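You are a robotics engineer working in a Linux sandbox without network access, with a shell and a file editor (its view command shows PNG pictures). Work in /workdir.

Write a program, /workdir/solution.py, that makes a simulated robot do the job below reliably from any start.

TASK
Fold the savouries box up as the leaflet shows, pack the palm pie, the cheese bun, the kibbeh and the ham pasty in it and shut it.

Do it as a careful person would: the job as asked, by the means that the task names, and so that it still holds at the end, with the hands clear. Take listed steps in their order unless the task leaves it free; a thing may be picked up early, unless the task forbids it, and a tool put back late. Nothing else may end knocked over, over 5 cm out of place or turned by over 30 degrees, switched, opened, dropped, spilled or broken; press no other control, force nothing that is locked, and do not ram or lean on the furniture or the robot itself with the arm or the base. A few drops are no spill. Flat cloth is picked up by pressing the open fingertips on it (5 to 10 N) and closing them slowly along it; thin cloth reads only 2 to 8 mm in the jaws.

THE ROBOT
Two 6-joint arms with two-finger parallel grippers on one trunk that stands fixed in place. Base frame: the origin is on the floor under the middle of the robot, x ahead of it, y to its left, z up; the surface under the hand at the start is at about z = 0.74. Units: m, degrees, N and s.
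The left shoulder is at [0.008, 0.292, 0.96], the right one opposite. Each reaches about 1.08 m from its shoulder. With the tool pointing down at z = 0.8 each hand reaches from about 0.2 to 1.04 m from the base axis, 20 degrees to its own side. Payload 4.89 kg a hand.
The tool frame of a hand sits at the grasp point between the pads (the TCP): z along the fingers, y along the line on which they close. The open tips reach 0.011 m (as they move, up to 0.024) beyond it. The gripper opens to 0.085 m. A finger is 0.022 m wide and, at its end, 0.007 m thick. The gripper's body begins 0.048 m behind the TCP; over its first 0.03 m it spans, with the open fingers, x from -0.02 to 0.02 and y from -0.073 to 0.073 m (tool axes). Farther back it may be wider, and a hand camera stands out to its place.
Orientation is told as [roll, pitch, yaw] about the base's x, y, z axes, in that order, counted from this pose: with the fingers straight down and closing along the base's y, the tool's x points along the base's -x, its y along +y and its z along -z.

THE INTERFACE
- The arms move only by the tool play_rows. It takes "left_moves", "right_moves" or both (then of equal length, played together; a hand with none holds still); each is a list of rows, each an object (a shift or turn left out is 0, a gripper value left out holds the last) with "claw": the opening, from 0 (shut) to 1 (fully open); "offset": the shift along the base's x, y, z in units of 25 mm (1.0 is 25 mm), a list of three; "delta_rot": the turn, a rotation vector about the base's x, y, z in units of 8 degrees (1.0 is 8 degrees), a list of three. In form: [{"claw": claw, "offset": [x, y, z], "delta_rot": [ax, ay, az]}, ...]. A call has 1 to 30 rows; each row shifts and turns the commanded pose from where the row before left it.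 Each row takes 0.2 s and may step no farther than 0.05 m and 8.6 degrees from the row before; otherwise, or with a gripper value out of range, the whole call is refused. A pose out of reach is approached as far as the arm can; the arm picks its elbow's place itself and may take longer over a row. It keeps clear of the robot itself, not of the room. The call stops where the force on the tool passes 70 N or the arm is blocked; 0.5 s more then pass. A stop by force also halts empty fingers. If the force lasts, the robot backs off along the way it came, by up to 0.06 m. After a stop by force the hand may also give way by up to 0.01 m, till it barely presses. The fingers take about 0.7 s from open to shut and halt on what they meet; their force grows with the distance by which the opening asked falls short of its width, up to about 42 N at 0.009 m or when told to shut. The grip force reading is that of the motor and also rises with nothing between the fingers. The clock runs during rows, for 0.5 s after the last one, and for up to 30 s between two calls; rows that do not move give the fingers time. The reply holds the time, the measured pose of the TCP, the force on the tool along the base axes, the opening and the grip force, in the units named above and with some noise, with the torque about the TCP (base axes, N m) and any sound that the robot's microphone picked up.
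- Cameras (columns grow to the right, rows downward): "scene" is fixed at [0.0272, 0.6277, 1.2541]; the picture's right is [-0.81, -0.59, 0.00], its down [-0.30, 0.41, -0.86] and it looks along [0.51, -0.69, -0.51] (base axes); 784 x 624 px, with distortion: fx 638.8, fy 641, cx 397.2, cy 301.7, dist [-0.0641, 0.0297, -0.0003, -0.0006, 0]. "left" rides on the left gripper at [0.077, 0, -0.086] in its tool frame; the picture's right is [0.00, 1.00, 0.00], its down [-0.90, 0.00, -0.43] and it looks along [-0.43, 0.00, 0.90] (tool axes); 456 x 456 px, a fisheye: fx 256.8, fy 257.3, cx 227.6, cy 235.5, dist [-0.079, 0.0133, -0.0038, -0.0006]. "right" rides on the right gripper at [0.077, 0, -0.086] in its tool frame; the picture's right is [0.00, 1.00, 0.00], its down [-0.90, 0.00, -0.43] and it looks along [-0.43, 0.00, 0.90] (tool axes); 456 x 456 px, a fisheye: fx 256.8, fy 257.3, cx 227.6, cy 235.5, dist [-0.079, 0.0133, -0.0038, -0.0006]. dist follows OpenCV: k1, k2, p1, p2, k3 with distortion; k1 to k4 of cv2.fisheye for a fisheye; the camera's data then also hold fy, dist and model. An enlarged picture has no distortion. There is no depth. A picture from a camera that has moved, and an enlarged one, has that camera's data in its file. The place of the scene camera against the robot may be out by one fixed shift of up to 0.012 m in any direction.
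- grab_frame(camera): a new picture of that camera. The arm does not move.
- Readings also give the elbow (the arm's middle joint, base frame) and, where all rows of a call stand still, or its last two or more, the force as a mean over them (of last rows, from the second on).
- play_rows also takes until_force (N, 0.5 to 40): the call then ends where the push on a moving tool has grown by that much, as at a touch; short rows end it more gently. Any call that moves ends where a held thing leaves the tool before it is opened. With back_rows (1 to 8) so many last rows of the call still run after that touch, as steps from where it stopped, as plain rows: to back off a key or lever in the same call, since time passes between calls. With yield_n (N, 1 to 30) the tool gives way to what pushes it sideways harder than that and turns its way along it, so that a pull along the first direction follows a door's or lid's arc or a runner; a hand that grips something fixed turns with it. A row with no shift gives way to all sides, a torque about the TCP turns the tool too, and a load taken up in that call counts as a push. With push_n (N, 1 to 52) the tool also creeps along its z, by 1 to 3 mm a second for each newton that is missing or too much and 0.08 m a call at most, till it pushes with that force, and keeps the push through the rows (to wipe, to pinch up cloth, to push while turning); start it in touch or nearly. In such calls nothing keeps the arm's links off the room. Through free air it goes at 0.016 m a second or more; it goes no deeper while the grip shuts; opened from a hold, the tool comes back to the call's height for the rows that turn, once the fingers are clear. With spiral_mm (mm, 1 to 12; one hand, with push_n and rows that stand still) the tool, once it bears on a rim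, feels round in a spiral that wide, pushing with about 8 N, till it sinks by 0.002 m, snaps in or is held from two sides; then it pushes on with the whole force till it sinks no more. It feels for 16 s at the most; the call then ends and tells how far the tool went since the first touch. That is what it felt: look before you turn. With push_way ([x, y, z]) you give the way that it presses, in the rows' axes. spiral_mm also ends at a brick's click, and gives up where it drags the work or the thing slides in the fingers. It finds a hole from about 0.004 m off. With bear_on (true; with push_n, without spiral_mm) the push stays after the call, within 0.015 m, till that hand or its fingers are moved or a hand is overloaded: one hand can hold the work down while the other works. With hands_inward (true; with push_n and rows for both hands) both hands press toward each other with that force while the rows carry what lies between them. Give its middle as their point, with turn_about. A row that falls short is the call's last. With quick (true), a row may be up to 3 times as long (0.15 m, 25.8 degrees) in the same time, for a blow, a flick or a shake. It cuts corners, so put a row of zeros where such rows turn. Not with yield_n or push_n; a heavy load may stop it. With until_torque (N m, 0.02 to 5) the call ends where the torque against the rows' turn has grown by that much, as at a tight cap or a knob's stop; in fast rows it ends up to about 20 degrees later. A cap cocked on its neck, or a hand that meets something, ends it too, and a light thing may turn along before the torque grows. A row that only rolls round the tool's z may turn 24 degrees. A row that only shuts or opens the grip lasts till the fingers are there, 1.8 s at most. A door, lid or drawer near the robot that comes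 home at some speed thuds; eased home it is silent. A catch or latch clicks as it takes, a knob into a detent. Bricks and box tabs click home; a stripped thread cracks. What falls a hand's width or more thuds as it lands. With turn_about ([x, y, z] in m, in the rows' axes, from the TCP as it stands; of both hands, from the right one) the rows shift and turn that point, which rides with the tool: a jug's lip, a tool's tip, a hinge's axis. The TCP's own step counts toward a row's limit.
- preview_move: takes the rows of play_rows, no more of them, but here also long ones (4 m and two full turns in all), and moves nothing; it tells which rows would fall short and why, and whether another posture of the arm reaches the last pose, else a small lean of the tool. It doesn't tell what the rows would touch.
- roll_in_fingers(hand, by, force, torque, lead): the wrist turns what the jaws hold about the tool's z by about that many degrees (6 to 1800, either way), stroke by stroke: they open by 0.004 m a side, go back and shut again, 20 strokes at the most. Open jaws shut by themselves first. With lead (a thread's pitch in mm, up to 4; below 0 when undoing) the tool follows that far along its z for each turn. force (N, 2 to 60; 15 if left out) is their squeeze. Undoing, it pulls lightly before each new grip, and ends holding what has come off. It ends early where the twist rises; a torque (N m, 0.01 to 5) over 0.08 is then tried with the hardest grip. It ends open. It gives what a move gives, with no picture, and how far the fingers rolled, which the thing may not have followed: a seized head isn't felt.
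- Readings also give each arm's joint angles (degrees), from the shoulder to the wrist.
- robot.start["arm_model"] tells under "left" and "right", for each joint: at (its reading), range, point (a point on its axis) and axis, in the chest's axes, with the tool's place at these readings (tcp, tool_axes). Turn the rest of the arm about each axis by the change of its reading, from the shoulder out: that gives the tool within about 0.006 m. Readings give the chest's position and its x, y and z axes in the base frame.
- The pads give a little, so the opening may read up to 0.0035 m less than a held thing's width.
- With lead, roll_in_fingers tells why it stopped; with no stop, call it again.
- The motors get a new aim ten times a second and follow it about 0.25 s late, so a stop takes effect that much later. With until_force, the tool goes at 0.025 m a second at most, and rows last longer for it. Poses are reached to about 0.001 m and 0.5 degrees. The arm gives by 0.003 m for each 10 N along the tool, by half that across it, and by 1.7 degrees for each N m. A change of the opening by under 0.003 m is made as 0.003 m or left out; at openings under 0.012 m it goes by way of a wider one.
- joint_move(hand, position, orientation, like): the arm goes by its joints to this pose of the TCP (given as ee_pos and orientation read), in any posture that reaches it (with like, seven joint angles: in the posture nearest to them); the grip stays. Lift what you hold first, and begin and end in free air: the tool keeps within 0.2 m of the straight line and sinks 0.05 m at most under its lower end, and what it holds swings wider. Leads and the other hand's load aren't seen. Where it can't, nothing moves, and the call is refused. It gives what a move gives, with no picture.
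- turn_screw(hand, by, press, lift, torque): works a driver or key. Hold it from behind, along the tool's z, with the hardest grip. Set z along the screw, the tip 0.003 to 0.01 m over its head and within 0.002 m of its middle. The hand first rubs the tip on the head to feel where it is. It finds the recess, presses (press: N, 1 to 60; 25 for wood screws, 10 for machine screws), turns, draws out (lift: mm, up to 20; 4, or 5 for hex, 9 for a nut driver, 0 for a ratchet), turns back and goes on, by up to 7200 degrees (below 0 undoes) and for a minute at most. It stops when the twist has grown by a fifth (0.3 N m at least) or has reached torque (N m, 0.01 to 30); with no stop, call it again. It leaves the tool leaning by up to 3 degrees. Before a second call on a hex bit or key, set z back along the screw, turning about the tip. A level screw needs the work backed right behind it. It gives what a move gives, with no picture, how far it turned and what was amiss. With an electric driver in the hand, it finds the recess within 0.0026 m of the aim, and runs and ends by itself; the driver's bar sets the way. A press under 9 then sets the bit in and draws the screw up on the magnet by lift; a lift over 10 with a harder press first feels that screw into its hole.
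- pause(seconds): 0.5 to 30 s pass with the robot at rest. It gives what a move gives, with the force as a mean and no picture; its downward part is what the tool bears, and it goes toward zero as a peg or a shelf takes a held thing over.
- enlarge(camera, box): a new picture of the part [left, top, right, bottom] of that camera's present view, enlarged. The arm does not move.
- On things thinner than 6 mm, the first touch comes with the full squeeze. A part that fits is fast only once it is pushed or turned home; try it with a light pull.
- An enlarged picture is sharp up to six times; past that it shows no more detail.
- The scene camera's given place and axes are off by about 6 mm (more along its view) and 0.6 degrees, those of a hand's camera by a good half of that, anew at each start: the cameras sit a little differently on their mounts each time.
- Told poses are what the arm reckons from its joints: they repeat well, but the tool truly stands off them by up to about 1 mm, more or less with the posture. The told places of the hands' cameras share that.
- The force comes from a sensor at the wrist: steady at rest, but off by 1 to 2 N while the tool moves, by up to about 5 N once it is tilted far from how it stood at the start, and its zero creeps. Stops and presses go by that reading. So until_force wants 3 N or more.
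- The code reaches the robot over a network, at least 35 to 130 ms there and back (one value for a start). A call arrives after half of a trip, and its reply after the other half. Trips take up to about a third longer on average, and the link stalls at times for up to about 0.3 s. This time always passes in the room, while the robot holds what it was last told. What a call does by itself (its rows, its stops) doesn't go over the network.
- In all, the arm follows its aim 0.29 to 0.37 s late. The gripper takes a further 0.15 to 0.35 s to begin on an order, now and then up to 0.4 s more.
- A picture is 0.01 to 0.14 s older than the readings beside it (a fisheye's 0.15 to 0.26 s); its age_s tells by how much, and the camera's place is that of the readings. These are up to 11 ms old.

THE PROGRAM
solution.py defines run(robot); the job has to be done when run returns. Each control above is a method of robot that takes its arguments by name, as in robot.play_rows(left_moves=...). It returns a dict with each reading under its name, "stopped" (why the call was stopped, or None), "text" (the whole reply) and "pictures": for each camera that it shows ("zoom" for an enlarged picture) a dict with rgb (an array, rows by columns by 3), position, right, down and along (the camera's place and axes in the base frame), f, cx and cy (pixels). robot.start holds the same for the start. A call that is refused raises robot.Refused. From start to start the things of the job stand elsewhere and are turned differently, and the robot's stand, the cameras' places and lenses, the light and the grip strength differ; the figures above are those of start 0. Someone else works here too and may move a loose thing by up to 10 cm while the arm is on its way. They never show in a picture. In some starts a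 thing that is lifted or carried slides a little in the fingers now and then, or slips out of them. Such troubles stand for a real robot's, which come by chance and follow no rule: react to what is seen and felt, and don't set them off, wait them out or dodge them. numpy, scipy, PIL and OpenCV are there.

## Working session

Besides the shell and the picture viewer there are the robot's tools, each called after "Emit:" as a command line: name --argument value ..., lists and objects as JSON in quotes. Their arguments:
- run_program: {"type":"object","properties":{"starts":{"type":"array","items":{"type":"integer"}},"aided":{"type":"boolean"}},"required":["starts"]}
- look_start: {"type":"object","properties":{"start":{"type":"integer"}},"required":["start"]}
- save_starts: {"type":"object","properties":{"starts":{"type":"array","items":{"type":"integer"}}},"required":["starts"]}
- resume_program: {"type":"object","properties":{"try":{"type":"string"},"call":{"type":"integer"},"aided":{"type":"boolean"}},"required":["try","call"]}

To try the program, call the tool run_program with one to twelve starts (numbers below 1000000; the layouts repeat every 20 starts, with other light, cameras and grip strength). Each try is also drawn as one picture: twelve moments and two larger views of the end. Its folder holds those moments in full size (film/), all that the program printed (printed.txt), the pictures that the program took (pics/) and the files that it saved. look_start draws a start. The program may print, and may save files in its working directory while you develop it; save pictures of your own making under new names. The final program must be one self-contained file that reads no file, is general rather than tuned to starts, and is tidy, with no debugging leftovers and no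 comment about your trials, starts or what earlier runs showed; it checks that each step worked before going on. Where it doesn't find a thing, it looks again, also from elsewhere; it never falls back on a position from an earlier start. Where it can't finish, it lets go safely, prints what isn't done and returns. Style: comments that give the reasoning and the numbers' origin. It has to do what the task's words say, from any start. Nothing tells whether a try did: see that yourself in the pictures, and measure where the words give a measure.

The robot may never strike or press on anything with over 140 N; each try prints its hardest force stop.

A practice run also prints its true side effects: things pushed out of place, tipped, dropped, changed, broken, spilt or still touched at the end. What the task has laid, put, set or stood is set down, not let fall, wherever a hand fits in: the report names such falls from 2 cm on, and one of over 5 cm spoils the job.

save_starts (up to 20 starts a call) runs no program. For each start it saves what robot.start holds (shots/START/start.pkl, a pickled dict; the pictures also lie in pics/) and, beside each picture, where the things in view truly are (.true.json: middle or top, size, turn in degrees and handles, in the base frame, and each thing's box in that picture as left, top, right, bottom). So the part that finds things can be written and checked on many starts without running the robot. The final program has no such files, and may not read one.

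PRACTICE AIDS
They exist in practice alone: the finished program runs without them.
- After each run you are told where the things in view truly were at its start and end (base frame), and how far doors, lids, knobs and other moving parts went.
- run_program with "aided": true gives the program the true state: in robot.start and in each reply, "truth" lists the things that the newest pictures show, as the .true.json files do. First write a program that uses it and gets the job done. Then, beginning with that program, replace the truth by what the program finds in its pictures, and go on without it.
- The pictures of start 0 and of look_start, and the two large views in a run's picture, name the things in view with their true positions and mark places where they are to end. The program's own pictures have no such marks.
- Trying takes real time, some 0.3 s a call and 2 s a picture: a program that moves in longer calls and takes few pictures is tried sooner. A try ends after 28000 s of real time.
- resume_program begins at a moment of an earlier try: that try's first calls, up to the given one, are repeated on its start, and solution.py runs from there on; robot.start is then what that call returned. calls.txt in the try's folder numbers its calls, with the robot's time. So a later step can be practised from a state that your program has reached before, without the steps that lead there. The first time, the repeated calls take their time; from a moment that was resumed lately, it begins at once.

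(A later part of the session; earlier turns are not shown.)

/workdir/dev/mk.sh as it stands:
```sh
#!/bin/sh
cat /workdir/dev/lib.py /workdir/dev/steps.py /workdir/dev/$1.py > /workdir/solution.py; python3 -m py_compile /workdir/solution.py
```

```bash
cd /workdir && cat mk.sh && wc -l src/*.py
```

```text
#!/bin/sh
cd /workdir; : > solution.py; for n in "$@"; do cat src/$n*.py >> solution.py; done; python3 -m py_compile solution.py
   39 src/a_head.py
  109 src/b_box.py
  329 src/c_vision.py
  153 src/d_arms.py
  265 src/e_paths.py
   88 src/f_plan.py
  471 src/g_job.py
   34 src/z_trace.py
 1488 total
```

```bash
cd /workdir && cat src/a_head.py src/b_box.py
```

```text
"""Fold the savouries box, pack the four savouries in it and shut it.

Lengths are in mm, angles in degrees and forces in N. Work on the box is given in the box frame:
its origin is on the table under the middle of the base, +y points to the lid and +z up.
"""
import re
from dataclasses import dataclass, field, replace

import cv2
import numpy as np
from scipy.spatial import ConvexHull
from scipy.spatial.transform import Rotation

X, Y, Z = np.eye(3)
TABLE = 740.0  # height of the table top, from the task
HANDS = ('left', 'right')


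class Trouble(Exception):
    """A step did not go as it should."""


def vec(*values):
    return np.array(values, float)


def cs(angle):
    return np.cos(np.radians(angle)), np.sin(np.radians(angle))


def turn(axis, angle):
    """Matrix of a turn about a unit axis."""
    return Rotation.from_rotvec(axis * np.radians(angle)).as_matrix()


def wrap(angle):
    return (angle + 180) % 360 - 180


# ----------------------------------------------------------------------------------------------
# The box: stiff panels joined by creases. Sizes are measured on pictures of the flat blank.
# ----------------------------------------------------------------------------------------------

CARD = 3.0  # thickness; the creases bend about the middle of it
HALF = 81.6  # from the middle of the base to the crease of each wall
WALL = 53.4  # from that crease to the top of a wall
EAR = 78.4  # y of the creases between the sides and their ears
LID_HALF, LID_START, LID_END = 77.0, 134.8, 288.0


@dataclass
class Panel:
    parent: str
    crease: np.ndarray  # a point on its crease
    out: np.ndarray  # the way it points from there when flat
    outline: np.ndarray


def make_panels():
    def panel(parent, crease, out, outline):
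        return Panel(parent, vec(*crease, CARD / 2), out, np.array(outline, float))

    def both(half):
        return half + [(-x, y) for x, y in reversed(half)]

    tab = [(28, -193.5), (28, -196.3), (61.5, -196.3), (61.5, -193.5)]
    panels = {
        'base': panel('', (0, 0), Y, both([(HALF, -HALF), (HALF, HALF)])),
        'front wall': panel('base', (0, -HALF), -Y, both([(83, -134.6), (83, -HALF)])),
        'wall top': panel('front wall', (0, -134.6), -Y, both([(79.3, -141.5), (79.3, -134.6)])),
        'inner wall': panel('wall top', (0, -141.5), -Y, both(tab + [(76.5, -193.5), (79.3, -141.5)])),
        'back wall': panel('base', (0, HALF), Y, both([(83, HALF), (83, LID_START)])),
        'lid': panel('back wall', (0, LID_START), Y, both([(78.5, LID_START), (78.5, LID_END)])),
        'flap': panel('lid', (0, LID_END), Y, both([(73, LID_END), (61.3, 333.4)])),
    }
    side = [(HALF, -EAR), (135, -EAR), (135, EAR), (HALF, EAR)]
    ear = [(85, EAR), (133.3, EAR), (133.3, 118), (123, 138.7), (85, 138.7)]
    wing = [(77, 140), (94, 146.6), (110.7, 166.5), (123, 190.3), (123, 263.3), (77, 282)]
    for sx in (-1, 1):
        panels['side', sx] = panel('base', (HALF * sx, 0), X * sx, side * vec(sx, 1))
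        panels['wing', sx] = panel('lid', (LID_HALF * sx, 0), X * sx, wing * vec(sx, 1))
        for sy in (-1, 1):
            panels['ear', sx, sy] = panel(('side', sx), (0, EAR * sy), Y * sy, ear * vec(sx, sy))
    return panels


PANELS = make_panels()


def rim(outline, pitch):
    """Evenly spread points along a polygon, with the outward normal at each (both in 3-D)."""
    following = np.roll(outline, -1, 0)
    sense = np.sign(np.sum(outline[:, 0] * following[:, 1] - outline[:, 1] * following[:, 0]))
    points, normals = [], []
    for a, b in zip(outline, following):
        length = np.linalg.norm(b - a)
        count = max(1, round(length / pitch))
        points += [vec(*(a + (b - a) * (i + 0.5) / count), 0) for i in range(count)]
        normals += [vec(b[1] - a[1], a[0] - b[0], 0) * sense / length] * count
    return np.array(points), np.array(normals)


RIMS = {name: rim(panel.outline, 5) for name, panel in PANELS.items()}


@dataclass
class Box:
    """Where the box stands and how far each crease is bent (0 is flat)."""
    x: float
    y: float
    yaw: float
    bend: dict = field(default_factory=dict)

    @property
    def axes(self):
        return turn(Z, self.yaw)

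    @property
    def origin(self):
        return vec(self.x, self.y, TABLE)

    def to_world(self, points):
        return self.origin + points @ self.axes.T

    def to_box(self, points):
        return (points - self.origin) @ self.axes

    def bent(self, bends):
        return replace(self, bend={**self.bend, **bends})

    def frames(self):
        """For each panel, the turn and shift that take its flat shape to where it is now."""
        frames = {'': (self.axes, self.origin)}
        for name, panel in PANELS.items():
            axes, shift = frames[panel.parent]
            if self.bend.get(name):
                fold = turn(np.cross(panel.out, Z), self.bend[name])
                axes, shift = axes @ fold, shift + axes @ (panel.crease - fold @ panel.crease)
            frames[name] = axes, shift
        return frames

    def faces(self):
        """Both faces of every panel, as rings of points close enough to follow a lens's curve."""
        frames = self.frames()
        return [(RIMS[name][0] + Z * z) @ frames[name][0].T + frames[name][1]
                for name in PANELS for z in (0, CARD)]
```

```bash
cd /workdir && cat src/c_vision.py
```

```text
# ----------------------------------------------------------------------------------------------
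# Seeing: the white card is told from the teal table by colour, and the model is laid on its edges.
# ----------------------------------------------------------------------------------------------

TEAL_STEP = 0.48  # log of (green + blue) / red is this much higher on the table than on the card
MOUNT_ERROR = {'scene': (6, 0.6), 'left': (4, 0.4), 'right': (4, 0.4)}  # from the task


class View:
    """A picture, its camera, and the correction of that camera's mount (shift and turn)."""

    def __init__(self, camera, picture, mount):
        self.camera, self.picture, self.mount = camera, picture, mount
        self.place = np.array(picture['position']) * 1000
        self.axes = np.stack([picture[k] for k in ('right', 'down', 'along')], 1)
        self.rgb = np.asarray(picture['rgb'], np.float32)
        red, cyan = self.rgb[..., 0] + 10, self.rgb[..., 1:].mean(2) + 10
        ratio, light = np.log(cyan / red), self.rgb.mean(2)
        # The table fills much of any picture, so it gives the colour cast and the exposure.
        table = (ratio > 0.15) & (light > 50)
        if table.sum() < 500:
            table = light > 50
        level = np.percentile(ratio[table], 70)
        self.light = light / np.median(light[table])  # table 1, card 1.6, the hands under 0.5
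        self.teal = (ratio - level) / TEAL_STEP + 1  # table 1, card 0, food and floor below
        blue = cv2.blur(np.log((self.rgb[..., 2] + 10) / (self.rgb[..., 1] + 10)), (3, 3))
        self.blue = blue - np.median(blue[table & (self.teal > 0.8)])  # the arms' caps are at 0.2
        # Linear in the pixel values, and zero on card in any shade: blur leaves its edges in place.
        self.tint = cyan - red * np.exp(level - TEAL_STEP)

    def project(self, points, mount=None):
        """Pixels of world points; those behind the lens or beyond its field fall off the picture."""
        mount = self.mount if mount is None else mount
        tilt = Rotation.from_rotvec(np.radians(mount[3:])).as_matrix()
        x, y, z = np.moveaxis(((points - self.place) @ self.axes - mount[:3]) @ tilt, -1, 0)
        k, off = self.picture['dist'], np.hypot(x, y) + 1e-9
        angle = np.minimum(np.arctan2(off, z), 1.2)
        if self.picture['model'] == 'fisheye':
            scale = angle * np.polyval([*k[3::-1], 1], angle ** 2) / off
            u, v = x * scale, y * scale
        else:
            u, v = x / off * np.tan(angle), y / off * np.tan(angle)
            r2 = np.minimum(u * u + v * v, 1.5)
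            scale = np.polyval([k[4], k[1], k[0], 1], r2)
            u, v = (u * scale + 2 * k[2] * u * v + k[3] * (r2 + 2 * u * u),
                    v * scale + 2 * k[3] * u * v + k[2] * (r2 + 2 * v * v))
        p = self.picture
        return np.stack([p['f'] * u + p['cx'], p['fy'] * v + p['cy']], -1)

    def at(self, image, pixels):
        pixels = np.asarray(pixels, np.float32)
        return cv2.remap(image.astype(np.float32), pixels[..., 0], pixels[..., 1], cv2.INTER_LINEAR)

    def classes(self):
        """Masks of what looks like bare table and of what looks like card."""
        return ((self.teal > 0.68) & (self.light > 0.5) & (abs(self.blue) < 0.1),
                (abs(self.teal) < 0.45) & (self.light > 0.7))

    def cover(self, rings):
        """Mask of the pixels covered by flat polygons."""
        mask = np.zeros(self.light.shape, np.uint8)
        pixels = np.int32(np.round(self.project(np.vstack(rings)) * 8))
        for ring in np.split(pixels, np.cumsum([len(r) for r in rings])[:-1]):
            cv2.fillPoly(mask, [ring], 1, shift=3)
        return mask


def find_edges(view, box, reach):
    """Pair points on the model's silhouette with card-to-table edges up to `reach` pixels off.

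    Gives the points (panel numbers and flat coordinates), the edges' pixels and their normals.
    """
    frames, found = box.frames(), []
    for number, name in enumerate(PANELS):
        axes, shift = frames[name]
        points, normals = RIMS[name]
        eye = (view.place - shift) @ axes
        for z, face in ((0, -Z), (CARD, Z)):
            # An edge is on a panel's silhouette if just one of the two faces it joins is seen.
            sight = eye - points - Z * z
            keep = (sight @ face > 0) != (np.sum(sight * normals, 1) > 0)
            flat, normal = points[keep] + Z * z, normals[keep]
            near = np.stack([flat, flat + np.cross(Z, normal), flat + normal + face], 1)
            found.append((np.full(len(flat), number), flat, near @ axes.T + shift))
    numbers, flat, near = map(np.concatenate, zip(*found))
    pixel, along, outward = np.moveaxis(view.project(near), 1, 0)
    normal = (along - pixel)[:, ::-1] * (1, -1)
    normal *= np.sign(np.sum(normal * (outward - pixel), 1))[:, None]
    normal /= np.linalg.norm(normal, axis=1, keepdims=True) + 1e-9

    def profile(image, steps):
        return view.at(image, pixel[:, None] + normal[:, None] * steps[:, None])

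    clear = profile(view.cover(box.faces()), vec(2, 3, 4.5)).max(1) < 0.5
    steps = np.arange(-reach - 3, reach + 3.1, 0.5)
    tint, teal, light = (profile(image, steps) for image in (view.tint, view.teal, view.light))
    inside, outside = slice(0, -12), slice(12, None)  # three pixels to either side of each place
    is_edge = ((teal[:, outside] > 0.65) & (teal[:, outside] - teal[:, inside] > 0.4)
               & (teal[:, inside] > -0.5) & (np.minimum(light[:, inside], light[:, outside]) > 0.5))
    rise = (tint[:, 8:-4] - tint[:, 4:-8]) * is_edge * (1 - 0.3 * abs(steps[6:-6]) / reach)
    best = rise.argmax(1)
    window = np.take_along_axis(tint, best[:, None] + np.arange(13), 1)
    low, high = window[:, :2].mean(1), window[:, -2:].mean(1)
    share = np.clip((window - low[:, None]) / np.maximum(high - low, 1)[:, None], 0, 1)
    offset = steps[best + 6] + (0.5 - share).sum(1) * 0.5
    good = clear & (rise.max(1) > 8) & (best > 0) & (best < rise.shape[1] - 1)
    return numbers[good], flat[good], (pixel + normal * offset[:, None])[good], normal[good]


@dataclass
class Fit:
    box: Box
    edges: int  # how many edge points agree with it
    doubt: dict  # standard error of 'x', 'y', 'yaw' and of each crease that was left free


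def fit_box(box, views, loose=(), calibrate=False, reaches=(10, 5, 3, 2)):
    """Move the model, and bend its `loose` creases, till its silhouette lies on the edges seen.

    With `calibrate` the cameras' mounts are corrected along with it: a blank of known size, seen
    with the hand turned several ways, fixes all six errors of a mount.
    """
    mounts = {view.camera: view.mount for view in views} if calibrate else {}
    names = ['x', 'y', 'yaw', *loose]
    start = vec(box.x, box.y, box.yaw, *(box.bend.get(n, 0) for n in loose), *np.zeros(6 * len(mounts)))
    spread = vec(30, 30, 10, *[15] * len(loose), *np.repeat([MOUNT_ERROR[c] for c in mounts], 3))
    values = vec(*start[:len(names)], *np.ravel(list(mounts.values())))

    def unpack(v):
        return (Box(*v[:3], {**box.bend, **dict(zip(loose, v[3:]))}),
                dict(zip(mounts, v[len(names):].reshape(-1, 6))))

    def misses(v, edges):
        model, trial = unpack(v)
        frames = model.frames()
        axes, shifts = (np.array([frames[name][i] for name in PANELS]) for i in (0, 1))
        return np.concatenate([
            np.sum(normal * (view.project(np.einsum('nij,nj->ni', axes[n], flat) + shifts[n],
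                                          trial.get(view.camera)) - pixel), 1)
            for view, (n, flat, pixel, normal) in zip(views, edges)])

    for reach in reaches:
        edges = [find_edges(view, unpack(values)[0], reach) for view in views]
        miss = misses(values, edges)
        slopes = np.stack([misses(values + step, edges) - miss for step in np.eye(len(values)) * 0.01], 1) * 100
        change = np.zeros(len(values))
        for _ in range(6):
            # Wrong pairs fade out. Neighbours share their errors, so each counts as 1.5 px.
            weight = 1 / (1 + ((miss + slopes @ change) / (reach / 3)) ** 2) ** 2 / 1.5 ** 2
            normal = slopes.T * weight @ slopes + np.diag(spread ** -2.0)
            change = -np.linalg.solve(normal, slopes.T @ (weight * miss) + (values - start) / spread ** 2)
        values += change
        for camera, mount in unpack(values)[1].items():
            mounts[camera][:] = mount
    doubt = dict(zip(names, np.sqrt(np.diag(np.linalg.inv(normal)))))
    return Fit(unpack(values)[0], int(np.sum(abs(miss + slopes @ change) < 1)), doubt)


# A map of the table in cells of 4 mm, over all that the arms reach. Rows run along y.
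CELL, CORNER = 4.0, vec(0, -800)
CELLS = np.stack([*np.meshgrid(np.arange(0, 1200, CELL), np.arange(-800, 1000, CELL)),
                  np.full((450, 300), TABLE)], -1)


def table_map(views):
    """For each cell, how many views show bare table there and how many something like card."""
    counts = np.zeros((2, *CELLS.shape[:2]), np.float32)
    for view in views:
        pixels = view.project(CELLS)
        counts += [view.at(mask, pixels) > 0.6 for mask in view.classes()]
    return counts


def match_shape(evidence, rings, yaws):
    """Where a flat shape best covers +1 on the map and has -1 round it: score (1 at best), x, y, yaw."""
    size = int(max(np.linalg.norm(ring[:, :2], axis=1).max() for ring in rings) / CELL) + 6
    padded = cv2.copyMakeBorder(np.float32(evidence), *[size] * 4, cv2.BORDER_CONSTANT)
    best = (-1, 0, 0, 0)
    for yaw in yaws:
        shape = np.zeros((2 * size + 1,) * 2, np.uint8)
        for ring in rings:
            corners = ring[:, :2] @ turn(Z, yaw)[:2, :2].T / CELL + size
            cv2.fillPoly(shape, [np.int32(np.round(corners))], 1)
        kernel = np.ones((9, 9), np.uint8)
        within, around = shape - cv2.erode(shape, kernel), cv2.dilate(shape, kernel) - shape
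        pattern = 0.15 * shape / shape.sum() + 0.35 * within / within.sum() - 0.5 * around / around.sum()
        _, score, _, cell = cv2.minMaxLoc(cv2.matchTemplate(padded, np.float32(pattern), cv2.TM_CCORR))
        best = max(best, (score, *(CORNER + vec(*cell) * CELL), yaw))
    return best


def sweep_crease(box, name, views, others):
    """The bend of one crease that best explains which pixels show card and which show table.

    This finds a panel that is too far from where it was expected for its edges to be paired.
    `others` are outlines of other pale things, which are to be no evidence.
    """
    angles = np.arange(0, 121, 6)
    worth = -0.5 * abs(angles - box.bend.get(name, 0))
    for view in views:
        bare, card = view.classes()
        evidence = (card.astype(np.int8) - bare) * (view.cover(others) == 0)
        worth += [np.sum(evidence[view.cover(box.bent({name: a}).faces()) > 0]) for a in angles]
    return box.bent({name: angles[worth.argmax()]})


def share_on_bare(box, views):
    """The share of the model that lies where the pictures show bare table: near 0 if it is right."""
    inside = [view.classes()[0][cv2.erode(view.cover(box.faces()), np.ones((5, 5), np.uint8)) > 0] for view in views]
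    return np.concatenate(inside + [[True]]).mean()


def search_box(box, view):
    """Find the box anywhere on the table, from the shape that it hides as seen from one camera."""
    cast = [box.to_box(view.place + (ring - view.place) * (view.place[2] - TABLE) / (view.place[2] - ring[:, 2:]))
            for ring in box.faces()]
    bare, card = table_map([view])
    return Box(*match_shape(card - bare, cast, box.yaw + np.arange(-60, 61, 4))[1:], box.bend)


def oblong(half_x, half_y):
    return vec(half_x, half_y) * [(1, 1), (-1, 1), (-1, -1), (1, -1)]


class Room:
    """What limits the work: the table's edges, the tray, and the leaflet leaning on its stand."""
    TRAY = 90, 90, 36  # half sizes, and the height with the food on it
    LEAFLET = 96.5, 210, 265  # its board rises from the edge at -x and leans back 1 in 2

    def __init__(self):
        self.edges = self.tray = self.leaflet = None

    def update(self, views, box):
        """Whatever these views do not show well stays where it was last seen."""
        taken = np.zeros(CELLS.shape[:2], np.uint8)
        for ring in box.faces():
            cv2.fillPoly(taken, [np.int32((ring[:, :2] - CORNER) / CELL)], 1)
        if self.edges is None:
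            # The table is the hull of the bare patch round the box, as the hands see it from above.
            bare = np.uint8(table_map([v for v in views if v.camera in HANDS])[0] > 0)
            bare = cv2.morphologyEx(bare, cv2.MORPH_OPEN, np.ones((3, 3), np.uint8))
            labels = cv2.connectedComponents(bare | cv2.dilate(taken, np.ones((7, 7), np.uint8)))[1]
            self.edges = ConvexHull(CELLS[(labels == labels[taken > 0][0]) & (bare > 0)][:, :2]).equations
        # A cell that any view shows bare is free, whatever hides it from the others.
        bare, card = table_map(views)
        evidence = np.where(bare + taken > 0, -1, np.sign(card)) * (self.on_table(CELLS) > 0)
        score, *pose = match_shape(evidence, [oblong(*self.TRAY[:2])], range(-45, 45, 3))
        if score > 0.6:
            self.tray = Box(*pose)
        score, *pose = match_shape(evidence, [oblong(*self.LEAFLET[:2])], range(-90, 90, 2))
        if score > 0.45:
            self.leaflet = Box(*pose)
            if self.leaflet.to_box(box.origin)[0] > 0:
                self.leaflet.yaw += 180

    def outlines(self):
        """The tray and the leaflet's board, as rings of points."""
        tray, board = rim(oblong(*self.TRAY[:2]) * 1.1, 30)[0], rim(oblong(*self.LEAFLET[:2]) * 1.05, 30)[0]
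        raised = board + Z * np.minimum((board[:, :1] + self.LEAFLET[0]) * 2, self.LEAFLET[2])
        return [self.tray.to_world(tray), self.leaflet.to_world(board), self.leaflet.to_world(raised)]

    def on_table(self, points):
        """How far inside the table's edges points are."""
        return -np.max(points[..., :2] @ self.edges[:, :2].T + self.edges[:, 2], -1)

    def clearance(self, points):
        """How far points are from the tray and the leaflet."""
        x, y, z = np.moveaxis(self.tray.to_box(points), -1, 0)
        tray = np.maximum(np.maximum(abs(x), abs(y)) - self.TRAY[0], z - self.TRAY[2])
        x, y, z = np.moveaxis(self.leaflet.to_box(points), -1, 0)
        deep, wide, high = self.LEAFLET
        return np.minimum(tray, np.max([z / 2 - x - deep, x - deep, abs(y) - wide, z - high], 0))


# Typical (teal, blue, light) of each thing in the pictures, measured with the table as reference.
COLOURS = {'table': (1, 0, 1), 'card': (0, -0.03, 1.5), 'shade': (0, 0, 0.75), 'hand': (0, 0, 0.3),
           'orange': (-1.4, -0.8, 0.95), 'yellow': (-0.57, -0.38, 1.35), 'brown': (-1.06, -0.27, 0.48)}


@dataclass(frozen=True)
class Food:
    name: str
    colour: str
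    length: float
    width: float
    waist: float  # the height above its foot at which it is widest
    touch: float  # the opening at which the pads first meet it
    slot: tuple  # x, y and the way of its long axis in the box

    @property
    def round(self):
        return self.length < self.width + 5


# The slots leave 9 mm between the things, the opened fingers and the room that wings and flap take.
FOODS = (Food('palm pie', 'orange', 54, 53, 21, 51, (27, -23, 47)),
         Food('cheese bun', 'yellow', 45, 45, 14, 43.5, (25, 35, 75)),
         Food('kibbeh', 'brown', 62, 33, 14, 32.7, (-33, -32, 52)),
         Food('ham pasty', 'orange', 62, 37, 10, 36.8, (-32, 30, 51)))


def colour_masks(view):
    seen = np.stack([view.teal, 1.5 * view.blue, np.log(view.light + 0.02)], -1)
    typical = [(teal, 1.5 * blue, np.log(light)) for teal, blue, light in COLOURS.values()]
    nearest = np.argmin([np.sum((seen - colour) ** 2, -1) for colour in typical], 0)
    return {name: nearest == number for number, name in enumerate(COLOURS)}


def find_food(view, food, foot, room):
    """Where a thing whose foot is at this height lies, with x along its length; None if not seen."""
    mask, level = colour_masks(view)[food.colour], Z * (foot + food.waist)
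    evidence = (2 * view.at(mask, view.project(CELLS + level)) - 1) * (room.on_table(CELLS) > 0)
    half = vec(food.length, food.width) / 2
    score, *pose = match_shape(evidence, [np.stack(cs(np.arange(0, 360, 15)), 1) * half],
                               [0] if food.round else range(0, 180, 15))
    if score < 0.55:
        return None
    place = Box(*pose)
    grid = np.stack([*np.mgrid[-42:43, -42:43], np.zeros((85, 85))], -1)
    within = np.sum((grid[..., :2] / (half + 7)) ** 2, -1) < 1
    for _ in range(3):
        points = place.to_world(grid) + level
        points = points[within & (view.at(mask, view.project(points)) > 0.5)][:, :2]
        spreads, axes = np.linalg.eigh(np.cov(points.T))
        place = Box(*points.mean(0), np.degrees(np.arctan2(axes[1, 1], axes[0, 1])))
    # An ellipse is four standard deviations across. Its width tells the pasty from the pie.
    return place if abs(4 * np.sqrt(spreads[0]) - food.width) < 8 else None
```

```bash
cd /workdir && cat src/d_arms.py src/e_paths.py
```

```text
# ----------------------------------------------------------------------------------------------
# Moving: waypoints for the fingertips, played as rows.
# ----------------------------------------------------------------------------------------------

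OPEN = 85.0
GIVE = 0.35  # mm that an arm gives for each newton, as measured at the fingertips
WORLD = Box(0, 0, 0)  # the base frame, raised to the table top
SIDE = {'left': 1, 'right': -1}


def tip_depth(width):
    """How far the fingertips reach past the TCP: they swing on links of 57 mm as they open."""
    return np.sqrt(57.15 ** 2 - (width / 2 - 5.5) ** 2) - 32.7


def tool(camera, toward=None, lean=0):
    """Axes of a hand that points down, with its camera to one side and its wrist leaning over."""
    axes = np.stack([camera, np.cross(-Z, camera), -Z], 1)
    return turn(np.cross(Z, toward), lean) @ axes if lean else axes


@dataclass
class Way:
    """A waypoint of the TCP. What is left out stays as it was, so Way() waits for a row."""
    place: np.ndarray = None
    axes: np.ndarray = None
    width: float = None
    by: np.ndarray = None  # a shift from the waypoint before
    above: float = None  # rise to at least this height
    rows: int = 1  # take at least so many rows (of 0.2 s)
    step: float = 45.0  # and go at most so far in one


def tip_offset(axes, width, finger):
    side = 0 if finger is None else np.sign(finger @ axes[:, 1])
    return axes @ vec(0, side * width / 2, tip_depth(width))


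def tip_at(point, axes, width, finger=None, **pace):
    """Put the tip of the pad on the side `finger` at a point; with no finger, the middle of both."""
    return Way(np.array(point, float) - tip_offset(axes, width, finger), axes, width, **pace)


def arm_posture(hand, place, axes):
    """Distance from shoulder to first wrist joint, and the last joint's angle, for world poses.

    From the arm model: the wrist centre is 242 up the tool, the arm's plane passes 134 beside the
    shoulder, and the first wrist joint lies 100 from the centre, square to the tool in that plane.
    """
    side, up = SIDE[hand], -axes[..., 2]
    wrist = place + 242 * up - vec(60, 420 * side, 960)
    radius = np.maximum(np.hypot(wrist[..., 0], wrist[..., 1]), 135)
    plane = np.arctan2(wrist[..., 1], wrist[..., 0]) + side * np.arcsin(134 / radius)
    lean = np.arctan2(up[..., 0] * np.cos(plane) + up[..., 1] * np.sin(plane), up[..., 2])
    stretch = np.hypot(np.sqrt(radius ** 2 - 134 ** 2) - 100 * np.cos(lean), wrist[..., 2] + 100 * np.sin(lean))
    return stretch, wrap(np.degrees(np.arctan2(-axes[..., 1, 0], -axes[..., 0, 0]) - plane))


class Arms:
    """Both arms, with the aim that each was last given and the newest readings."""

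    def __init__(self, robot):
        self.robot, self.readings = robot, robot.start
        self.aims = {hand: self.pose(hand) for hand in HANDS}
        self.widths = dict.fromkeys(HANDS)

    def pose(self, hand):
        angles = Rotation.from_euler('xyz', self.readings[hand + '_orientation'], degrees=True)
        return np.array(self.readings[hand + '_ee_pos']) * 1000, angles.as_matrix() @ tool(-X)

    def opening(self, hand):
        return self.readings[hand + '_gripper_width'] * 1000

    def squeeze(self, hand):
        return self.readings[hand + '_finger_force']

    def force(self, hand, frame):
        return np.array(self.readings[hand + '_force']) @ frame.axes

    def tip(self, hand, frame, finger=None):
        place, axes = self.pose(hand)
        return frame.to_box(place) + tip_offset(frame.axes.T @ axes, self.opening(hand), finger)

    def path(self, hand, ways, frame):
        """The aim (place, axes, width) for each row along the waypoints."""
        (place, axes), width, path = self.aims[hand], self.widths[hand], []
        for way in ways:
            goal = place.copy() if way.place is None else frame.to_world(way.place)
            if way.by is not None:
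                goal += frame.axes @ way.by
            if way.above is not None:
                goal[2] = max(goal[2], TABLE + way.above)
            goal_axes = axes if way.axes is None else frame.axes @ way.axes
            width = width if way.width is None else way.width
            # Of the two ways round, take the one that keeps the last joint within its range.
            spin = wrap(np.degrees(np.angle((goal_axes[:2, 0] @ (1, 1j)) / (axes[:2, 0] @ (1, 1j)))))
            twist = arm_posture(hand, goal, goal_axes)[1] - arm_posture(hand, place, axes)[1]
            spin += 360 * round((twist - spin) / 360)
            tilt = Rotation.from_matrix((turn(Z, spin) @ axes).T @ goal_axes).as_rotvec()
            degrees = abs(spin) + np.degrees(np.linalg.norm(tilt))
            rows = int(np.ceil(max(way.rows, np.linalg.norm(goal - place) / way.step, degrees / 8.4) - 1e-6))
            for share in np.arange(1, rows + 1) / rows:
                between = turn(Z, spin * share) @ axes @ Rotation.from_rotvec(tilt * share).as_matrix()
                path.append((place + (goal - place) * share, between, width))
            place, axes = goal, goal_axes
        return path

    def play(self, paths, **options):
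        """One call of play_rows; gives the number of rows that were done."""
        moves = {}
        for hand, path in paths.items():
            rows = moves[hand + '_moves'] = []
            for place, axes, width in path:
                before, before_axes = self.aims[hand]
                change = Rotation.from_matrix(axes @ before_axes.T).as_rotvec()
                rows.append({'offset': list((place - before) / 25), 'delta_rot': list(np.degrees(change) / 8)})
                if width is not None and width != self.widths[hand]:
                    rows[-1]['claw'] = min(1.0, width / 85.3)
                self.aims[hand], self.widths[hand] = (place, axes), width
        try:
            self.readings = self.robot.play_rows(**moves, **options)
        except self.robot.Refused as refusal:
            self.forget_aims()
            raise Trouble(f'the robot refused a move ({refusal})') from refusal
        if self.readings['stopped'] or 'out of reach' in self.readings['text']:
            self.forget_aims()

    def forget_aims(self):
        """After a stop the robot goes on from where the hands are, not from where they were sent."""
        self.aims = {hand: self.pose(hand) for hand in HANDS}
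        self.widths = dict.fromkeys(HANDS)

    def move(self, ways, frame, loaded=False):
        """Play waypoints for one hand or for both together; gives all that the robot replied."""
        paths = {hand: self.path(hand, ways.get(hand) or [Way()], frame) for hand in HANDS}
        length = max(map(len, paths.values()))
        paths = {hand: path + path[-1:] * (length - len(path)) for hand, path in paths.items()}
        done, replies, restarts = 0, '', 0
        while done < length:
            self.play({hand: path[done:done + 30] for hand, path in paths.items()})
            text = self.readings['text']
            replies += text
            if 'held thing left' in text and not loaded and restarts < 6:
                # Card that springs off the fingers counts as a lost load, and does no harm.
                done += int(re.search(r'in row (\d+)', text).group(1)) - 1
                restarts += 1
            elif self.readings['stopped'] or 'out of reach' in text:
                raise Trouble(f"a move fell short ({self.readings['stopped'] or 'out of reach'})")
            else:
                done += 30
        return replies


# ----------------------------------------------------------------------------------------------
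# The fingers' paths for each fold, in the box frame.
#
# The card is light, so one hand presses it to the table while the other folds. A crease gives at
# about 0.18 N m and springs back to about 0.62 * (the angle it was bent to - 15), so each is bent
# well past where it has to stay. The front hand works from the -y end, the back hand from +y.
# ----------------------------------------------------------------------------------------------

FRONT, BACK = -1, 1
RISE = Way(above=125)  # with the TCP this high the fingertips pass over the walls


def park(end, away=0):
    """Above its own end of the box, where a hand's camera sees all of it."""
    return [Way(above=170), Way(vec(0, {FRONT: -140 - away, BACK: 260}[end], 190), tool(Y * end), OPEN)]


@dataclass(frozen=True)
class Hold:
    """Shut fingers pressed on the card at x = 0, with the wrist leaning out of the other's way."""
    y: float
    end: int
    lean: float
    press: float = 42

    def at(self, z, **pace):
        return tip_at((0, self.y, CARD + z), tool(Y * self.end, Y * self.end, self.lean), 0, **pace)

    def path(self):
        return [self.at(125), self.at(15), self.at(5), self.at(-self.press * GIVE, step=7)]


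FRONT_HOLD, BACK_HOLD = Hold(-45, FRONT, 22), Hold(40, BACK, 30)
LID_HOLD, BASE_HOLD = Hold(165, FRONT, 22), Hold(0, FRONT, 15, 35)


@dataclass
class Lever:
    """A panel that lies flat, to be raised by the pad of the outer finger.

    No finger gets under card on a table. The pad is pressed against the panel's edge instead, hard
    enough for friction to carry the edge up. The crease then stays bent a little, and there is
    room to push from beneath.
    """
    name: object
    crease: np.ndarray
    out: np.ndarray
    length: float
    camera: np.ndarray
    width: float = 47  # keeps the other finger, which the lean lifts, off the card

    def pad(self, r, z, **pace):
        """The pad's tip `r` outside the crease and `z` above the table."""
        return tip_at(self.crease + self.out * r + Z * z, tool(self.camera, self.out, 6), self.width,
                      self.out, **pace)

    def hover(self):
        return self.pad(self.length + 8, 130)

    def press_edge(self, depth):
        edge = self.length
        return [RISE, self.hover(), self.pad(edge + 8, 12), self.pad(edge + 8, 4),
                self.pad(edge + 7, -0.7, rows=2), self.pad(edge - depth, -0.7, step=5)]

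    def lift(self, top, squeeze, z):
        """Carry the edge round the crease, aiming `squeeze` inside its circle and a little ahead."""
        return [self.pad((self.length - squeeze - min(1.5, a / 6)) * cs(a)[0],
                         z + (self.length - squeeze * 0.8) * cs(a)[1] + min(1.5, a * 0.35))
                for a in np.arange(0, top + 0.1, 2.5)]

    def get_under(self, top):
        edge = self.length
        return [self.pad(edge * cs(top)[0] + 8, edge * cs(top)[1] + 1, rows=2),
                self.pad(edge + 5, edge * cs(top)[1] * 0.6), self.pad(edge + 5, 2.5, rows=2), self.pad(edge, 2.5)]

    def bend(self, angle, raised=0, **pace):
        """Where the pad holds the panel at an angle: first under its edge, then tip on its back."""
        c, s = cs(angle)
        if angle < 84:
            below, lead = np.interp(angle, (10, 84), (7, 10)), np.interp(angle, (10, 45, 75), (4, 3, 0))
            r, z = self.length * c + 1.5 * s - lead - 0.1 * below, 1.5 + self.length * s - below
        else:
            r, z = (self.length - 9) * c + 1.5 * s, 1.5 + (self.length - 9) * s - 1.5 * c
        return self.pad(r, z + raised, **pace)

    def push_over(self, peak):
        return [self.bend(a) for a in (*range(10, 45, 5), *range(45, peak - 3, 9), peak)]

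    def push_again(self, rest, peak, dwell):
        """Bend a panel that stands at `rest` once more, and hold it there: the crease creeps."""
        first = int(np.clip(rest - 25, 10, 70))
        return [RISE, self.bend(first, 100), self.bend(first, 20), self.bend(first, step=10),
                *[self.bend(a) for a in range(first + 8, peak - 6, 9)], self.bend(peak, rows=3), Way(rows=dwell)]

    def let_back(self, peak):
        return [*[self.bend(a) for a in np.arange(peak - 15, 0.62 * peak - 35, -15)], Way(by=Z * 30), RISE]

    def outline(self, peak):
        return self.press_edge(8) + self.push_over(peak)


def side_lever(sx, end):
    return Lever(('side', sx), vec(HALF * sx, 35 * end, 0), X * sx, WALL, Y * end)


def wing_lever(sx):
    return Lever(('wing', sx), vec(LID_HALF * sx, 240, 0), X * sx, 46, Y)


FLAP_LEVER = Lever('flap', vec(0, LID_END, 0), Y, 45.4, -X)
INNER_LEVER = Lever('inner wall', vec(0, -138, 0), -Y, 56, X)
FRONT_LEVER = Lever('front wall', vec(0, -HALF, 0), -Y, 112.4, X)
LID_LEVER = Lever('lid', vec(0, HALF, 0), Y, 207.9, -X, OPEN)


def ear_path(sx, sy):
    """Sweep an ear in with the back of the inner finger, then pinch it flat against its side."""
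    def at(inward, along, width, z=20, lean=8, **pace):
        leaning = turn(np.cross(Z, X * sx), lean) @ vec(-inward * sx, along * sy, z)
        return tip_at(vec(HALF * sx, EAR * sy, 1.5) + leaning, tool(Y * sy, X * sx, lean), width, -X * sx, **pace)

    # It starts upright and nearly shut, which keeps the wrist close to the box.
    return [RISE, at(-38, 36, 14, 110, 0), at(-38, 36, 14, 34, 0), at(-38, 36, 14, 24, 0), at(-20, 35, 30, 22, 0, step=6),
            at(10, 32, 50, step=6), at(22, 20, 50, step=10), at(24, 0, 50, step=10), at(24, -24, 50, step=10),
            Way(rows=2), at(10.5, -26, 12, rows=4), Way(rows=4),
            at(24, -24, 50, rows=4), at(24, -24, 50, 70, step=20), RISE]


def front_chain(wall, top, inner, r=52.5):
    """(Outward, up) from the front crease to a point `r` along the inner wall, at these bends."""
    return vec(0, 1.5) + 53 * vec(*cs(wall)) + 6.9 * vec(*cs(wall + top)) + r * vec(*cs(wall + top + inner))


def raise_front_path():
    """Push the lifted inner wall round till the front wall, which follows it, stands up."""
    def at(wall, rest, below, push):
        c, s = cs(wall + rest)
        if wall + rest < 90:
            r, z = front_chain(wall, 0.4 * rest, 0.6 * rest) - vec(0.1, 1) * below
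        else:
            r, z = front_chain(wall, 0.4 * rest, 0.6 * rest, 52.5 - below)
        return FRONT_LEVER.pad(r + 1.5 * s - 0.4 * push + 1, z - 1.5 * c)

    pad, edge = FRONT_LEVER.pad, FRONT_LEVER.length + 1
    return [pad(106, 40, rows=2), pad(edge + 3, 24), pad(edge + 5, 2.5, rows=2), pad(edge, 2.5),
            *[at(0, a, np.interp(a, (10, 50), (7, 13)), np.interp(a, (10, 50), (10, 4))) for a in range(10, 56, 5)],
            Way(rows=2), *[at(a, 55 - 0.1 * a, 13, 3) for a in range(4, 21, 4)],
            *[at(a, 55 - 0.2 * a, 13, 3) for a in range(25, 46, 5)],
            *[at(a, 55 - 0.25 * a, 13 + 0.2 * (a - 45), 2) for a in range(52, 95, 7)]]


def crease_top_path():
    """Lean the front wall in on the ears and push just above its top, to break the upper crease."""
    def at(wall, top, inner, r, push=0, **pace):
        behind = vec(*cs(wall + top + inner + 90)) * (1.5 - 0.4 * push)
        return FRONT_LEVER.pad(*(front_chain(wall, top, inner, r) - behind), **pace)

    return [at(75, 3, 25, 30, step=10), at(75, 3, 25, 10, step=10), at(85, 5, 25, 9), at(95, 6, 28, 9),
            at(103, 8, 30, 9, 3), at(109, 12, 34, 9, 8), Way(rows=3),
            at(109, 22, 36, 10, 10), at(109, 32, 36, 12, 10), at(109, 42, 36, 14, 9), Way(rows=3),
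            at(109, 52, 34, 16, 8), at(109, 62, 32, 18, 7), at(109, 70, 30, 20, 6), Way(rows=6),
            at(100, 55, 25, 20), at(85, 45, 20, 20), at(70, 35, 18, 20), at(55, 25, 15, 20), at(40, 25, 15, 20),
            Way(by=Z * 70), Way(above=150)]


def nudge_path(sx):
    """Push a side in again: the ears and the front wall have spread it."""
    def at(x, z, **pace):
        return tip_at((x * sx, -30, z), tool(-Y), 0, **pace)
    return [RISE, at(130, 115), at(130, 38), at(97, 38, step=12), Way(rows=3), at(125, 38, step=12), at(125, 115)]


def brace_path():
    """Stand both sides upright by pressing down on the bevels of the two back ears at once."""
    def at(angle, dz, **pace):
        c, s = cs(angle)
        x, z = HALF + 47.2 * c - 48 * s, 1.5 + 47.2 * s + 48 * c
        return tip_at((0, EAR, z + dz), tool(Y), min(OPEN, 2 * (x - 7)), **pace)

    return [RISE, at(73, 50), at(73, 8), at(73, 0, step=4), *[at(a, -2) for a in range(75, 88, 3)],
            at(90, -3), at(92, -10, rows=3), Way(rows=2)]


def roll_path():
    """Take the front wall between the fingers and close them, rolling the inner wall down inside."""
    def at(r, z, lean, width, finger=-Y, **pace):
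        return tip_at((0, -HALF - r, z), tool(X, -Y, lean), width, finger, **pace)

    def span(wall, top, inner, down, r, **pace):
        # The outer tip on the front wall, `down` from its top; the inner tip on the inner wall.
        outer = vec(0, 1.5) + (53 - down) * vec(*cs(wall)) + 1.5 * vec(*cs(wall - 90))
        gap = front_chain(wall, top, inner, r) + 1.5 * vec(*cs(wall + top + inner - 90)) - outer
        return at(*outer, np.degrees(np.arctan2(gap[1], -gap[0])), np.hypot(*gap), **pace)

    def pinch(y, z, lean):
        # The inner tip at (y, z) from the front crease, the outer pad on the wall's top edge.
        return at(-y, z, -lean, (y + 1.5) * cs(lean)[0] + (54.5 - z) * cs(lean)[1], Y, rows=2)

    return [Way(above=150), at(85, 120, 35, 38), at(75, 40, 35, 38), at(50, 43, 35, 38, step=8),
            span(70, 45, 25, 2, 30, step=6), span(80, 58, 25, 6, 30, rows=2), span(87, 75, 25, 10, 30, rows=2),
            Way(rows=3), span(90, 90, 20, 14, 31, rows=2), span(90, 90, 32, 19, 32, rows=2),
            pinch(31.3, 32.2, 2), pinch(26.7, 28, 7), pinch(22.2, 25.2, 10), Way(rows=3),
            pinch(19.5, 25.3, 8.5), pinch(16.8, 25.5, 7), pinch(14.7, 26, 5), pinch(12.7, 26.3, 3.5), Way(rows=4),
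            pinch(10, 26.8, 1.5), pinch(8, 27, 0), Way(rows=5), at(-3.3, 27, 0, 2, None, rows=4), Way(rows=2)]


def seat_way(z, x=-55, y=-77, **pace):
    """Shut fingers on the top of the front wall, beside the hand that pinches it."""
    return tip_at((x, y, z), tool(-X, -X, 30), 0, **pace)


def seat_path():
    return [Way(by=Z * 20, step=8), RISE, tip_at((-50, 70, 105), tool(-X), 0), seat_way(78, -58, -10),
            seat_way(70), seat_way(56, step=4), seat_way(50, step=3), Way()]


def lid_way(angle, squeeze=0, z=0):
    """The pad on the lid's far edge while lid and back wall turn as one."""
    c, s = cs(angle)
    radius = LID_LEVER.length - squeeze * np.interp(angle, (15, 40), (1, 0))
    return LID_LEVER.pad(radius * c + 1.5 * s, z + radius * s - np.interp(angle, (10, 30, 90), (0, 3, 12)))


def lid_edge_path():
    """Come down beyond the raised flap, then slide in under it to the lid's far edge."""
    pad, edge = LID_LEVER.pad, LID_LEVER.length
    return [RISE, pad(edge + 42, 110), pad(edge + 42, 20), pad(edge + 42, 4, step=8), pad(edge + 10, 4, step=8),
            pad(edge + 8, -0.5, rows=2), pad(edge - 5, -0.5, step=5)]


def back_wall_path():
    """Get behind the half-raised lid, run down its back and push the back wall itself upright."""
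    def at(y, z, lean=0, **pace):
        return tip_at((0, y + 11, z), tool(Y, Y, lean), 40, **pace)

    return [Way(above=170), at(310, 170), at(325, 40), at(275, 45, step=10),
            *[at(HALF + 203 * cs(a)[0], 203 * cs(a)[1] - 25) for a in range(30, 79, 6)],
            at(122, 140, 15, step=10), at(124, 90, 22, step=10), at(128, 25, 22, step=10),
            at(100, 25, 22, step=6), at(88, 32, 18, step=4), at(81, 38, 15, step=3), Way(rows=12),
            at(95, 35, 18, step=5), at(170, 50, 18, step=12), at(240, 70, 10, step=15), at(260, 170)]


def front_way(y, z, lean, **pace):
    """The front hand, wide open, with the sides of its fingertips toward the box."""
    c, s = cs(lean)
    return tip_at((0, y - 11 * c, z - 11 * s), tool(-Y, -Y, lean), 70, **pace)


def straddle_way(lid, back=1, z=40, **pace):
    """The back hand astride the rear corner: one tip on the back wall, the other on the lid."""
    c, s = cs(lid)
    lean = 90 - lid + np.degrees(np.arcsin((1.5 * (1 - c) + (54.7 - z) * s) / OPEN))
    return tip_at((0, HALF + 1.5 + back, z), tool(-X, Y, lean), OPEN, Y, **pace)


def straddle_path():
    return [straddle_way(48, 170, 120), straddle_way(48, 150), straddle_way(48, 100, step=12),
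            straddle_way(48, 30, step=8), straddle_way(48, step=6)]


def side_grip_way(sx, end, z=22, width=2, **pace):
    """Fingers round the middle of a raised side: the one handle that the flat card offers."""
    return tip_at((HALF * sx, -10, z), tool(Y * end), width, **pace)
```

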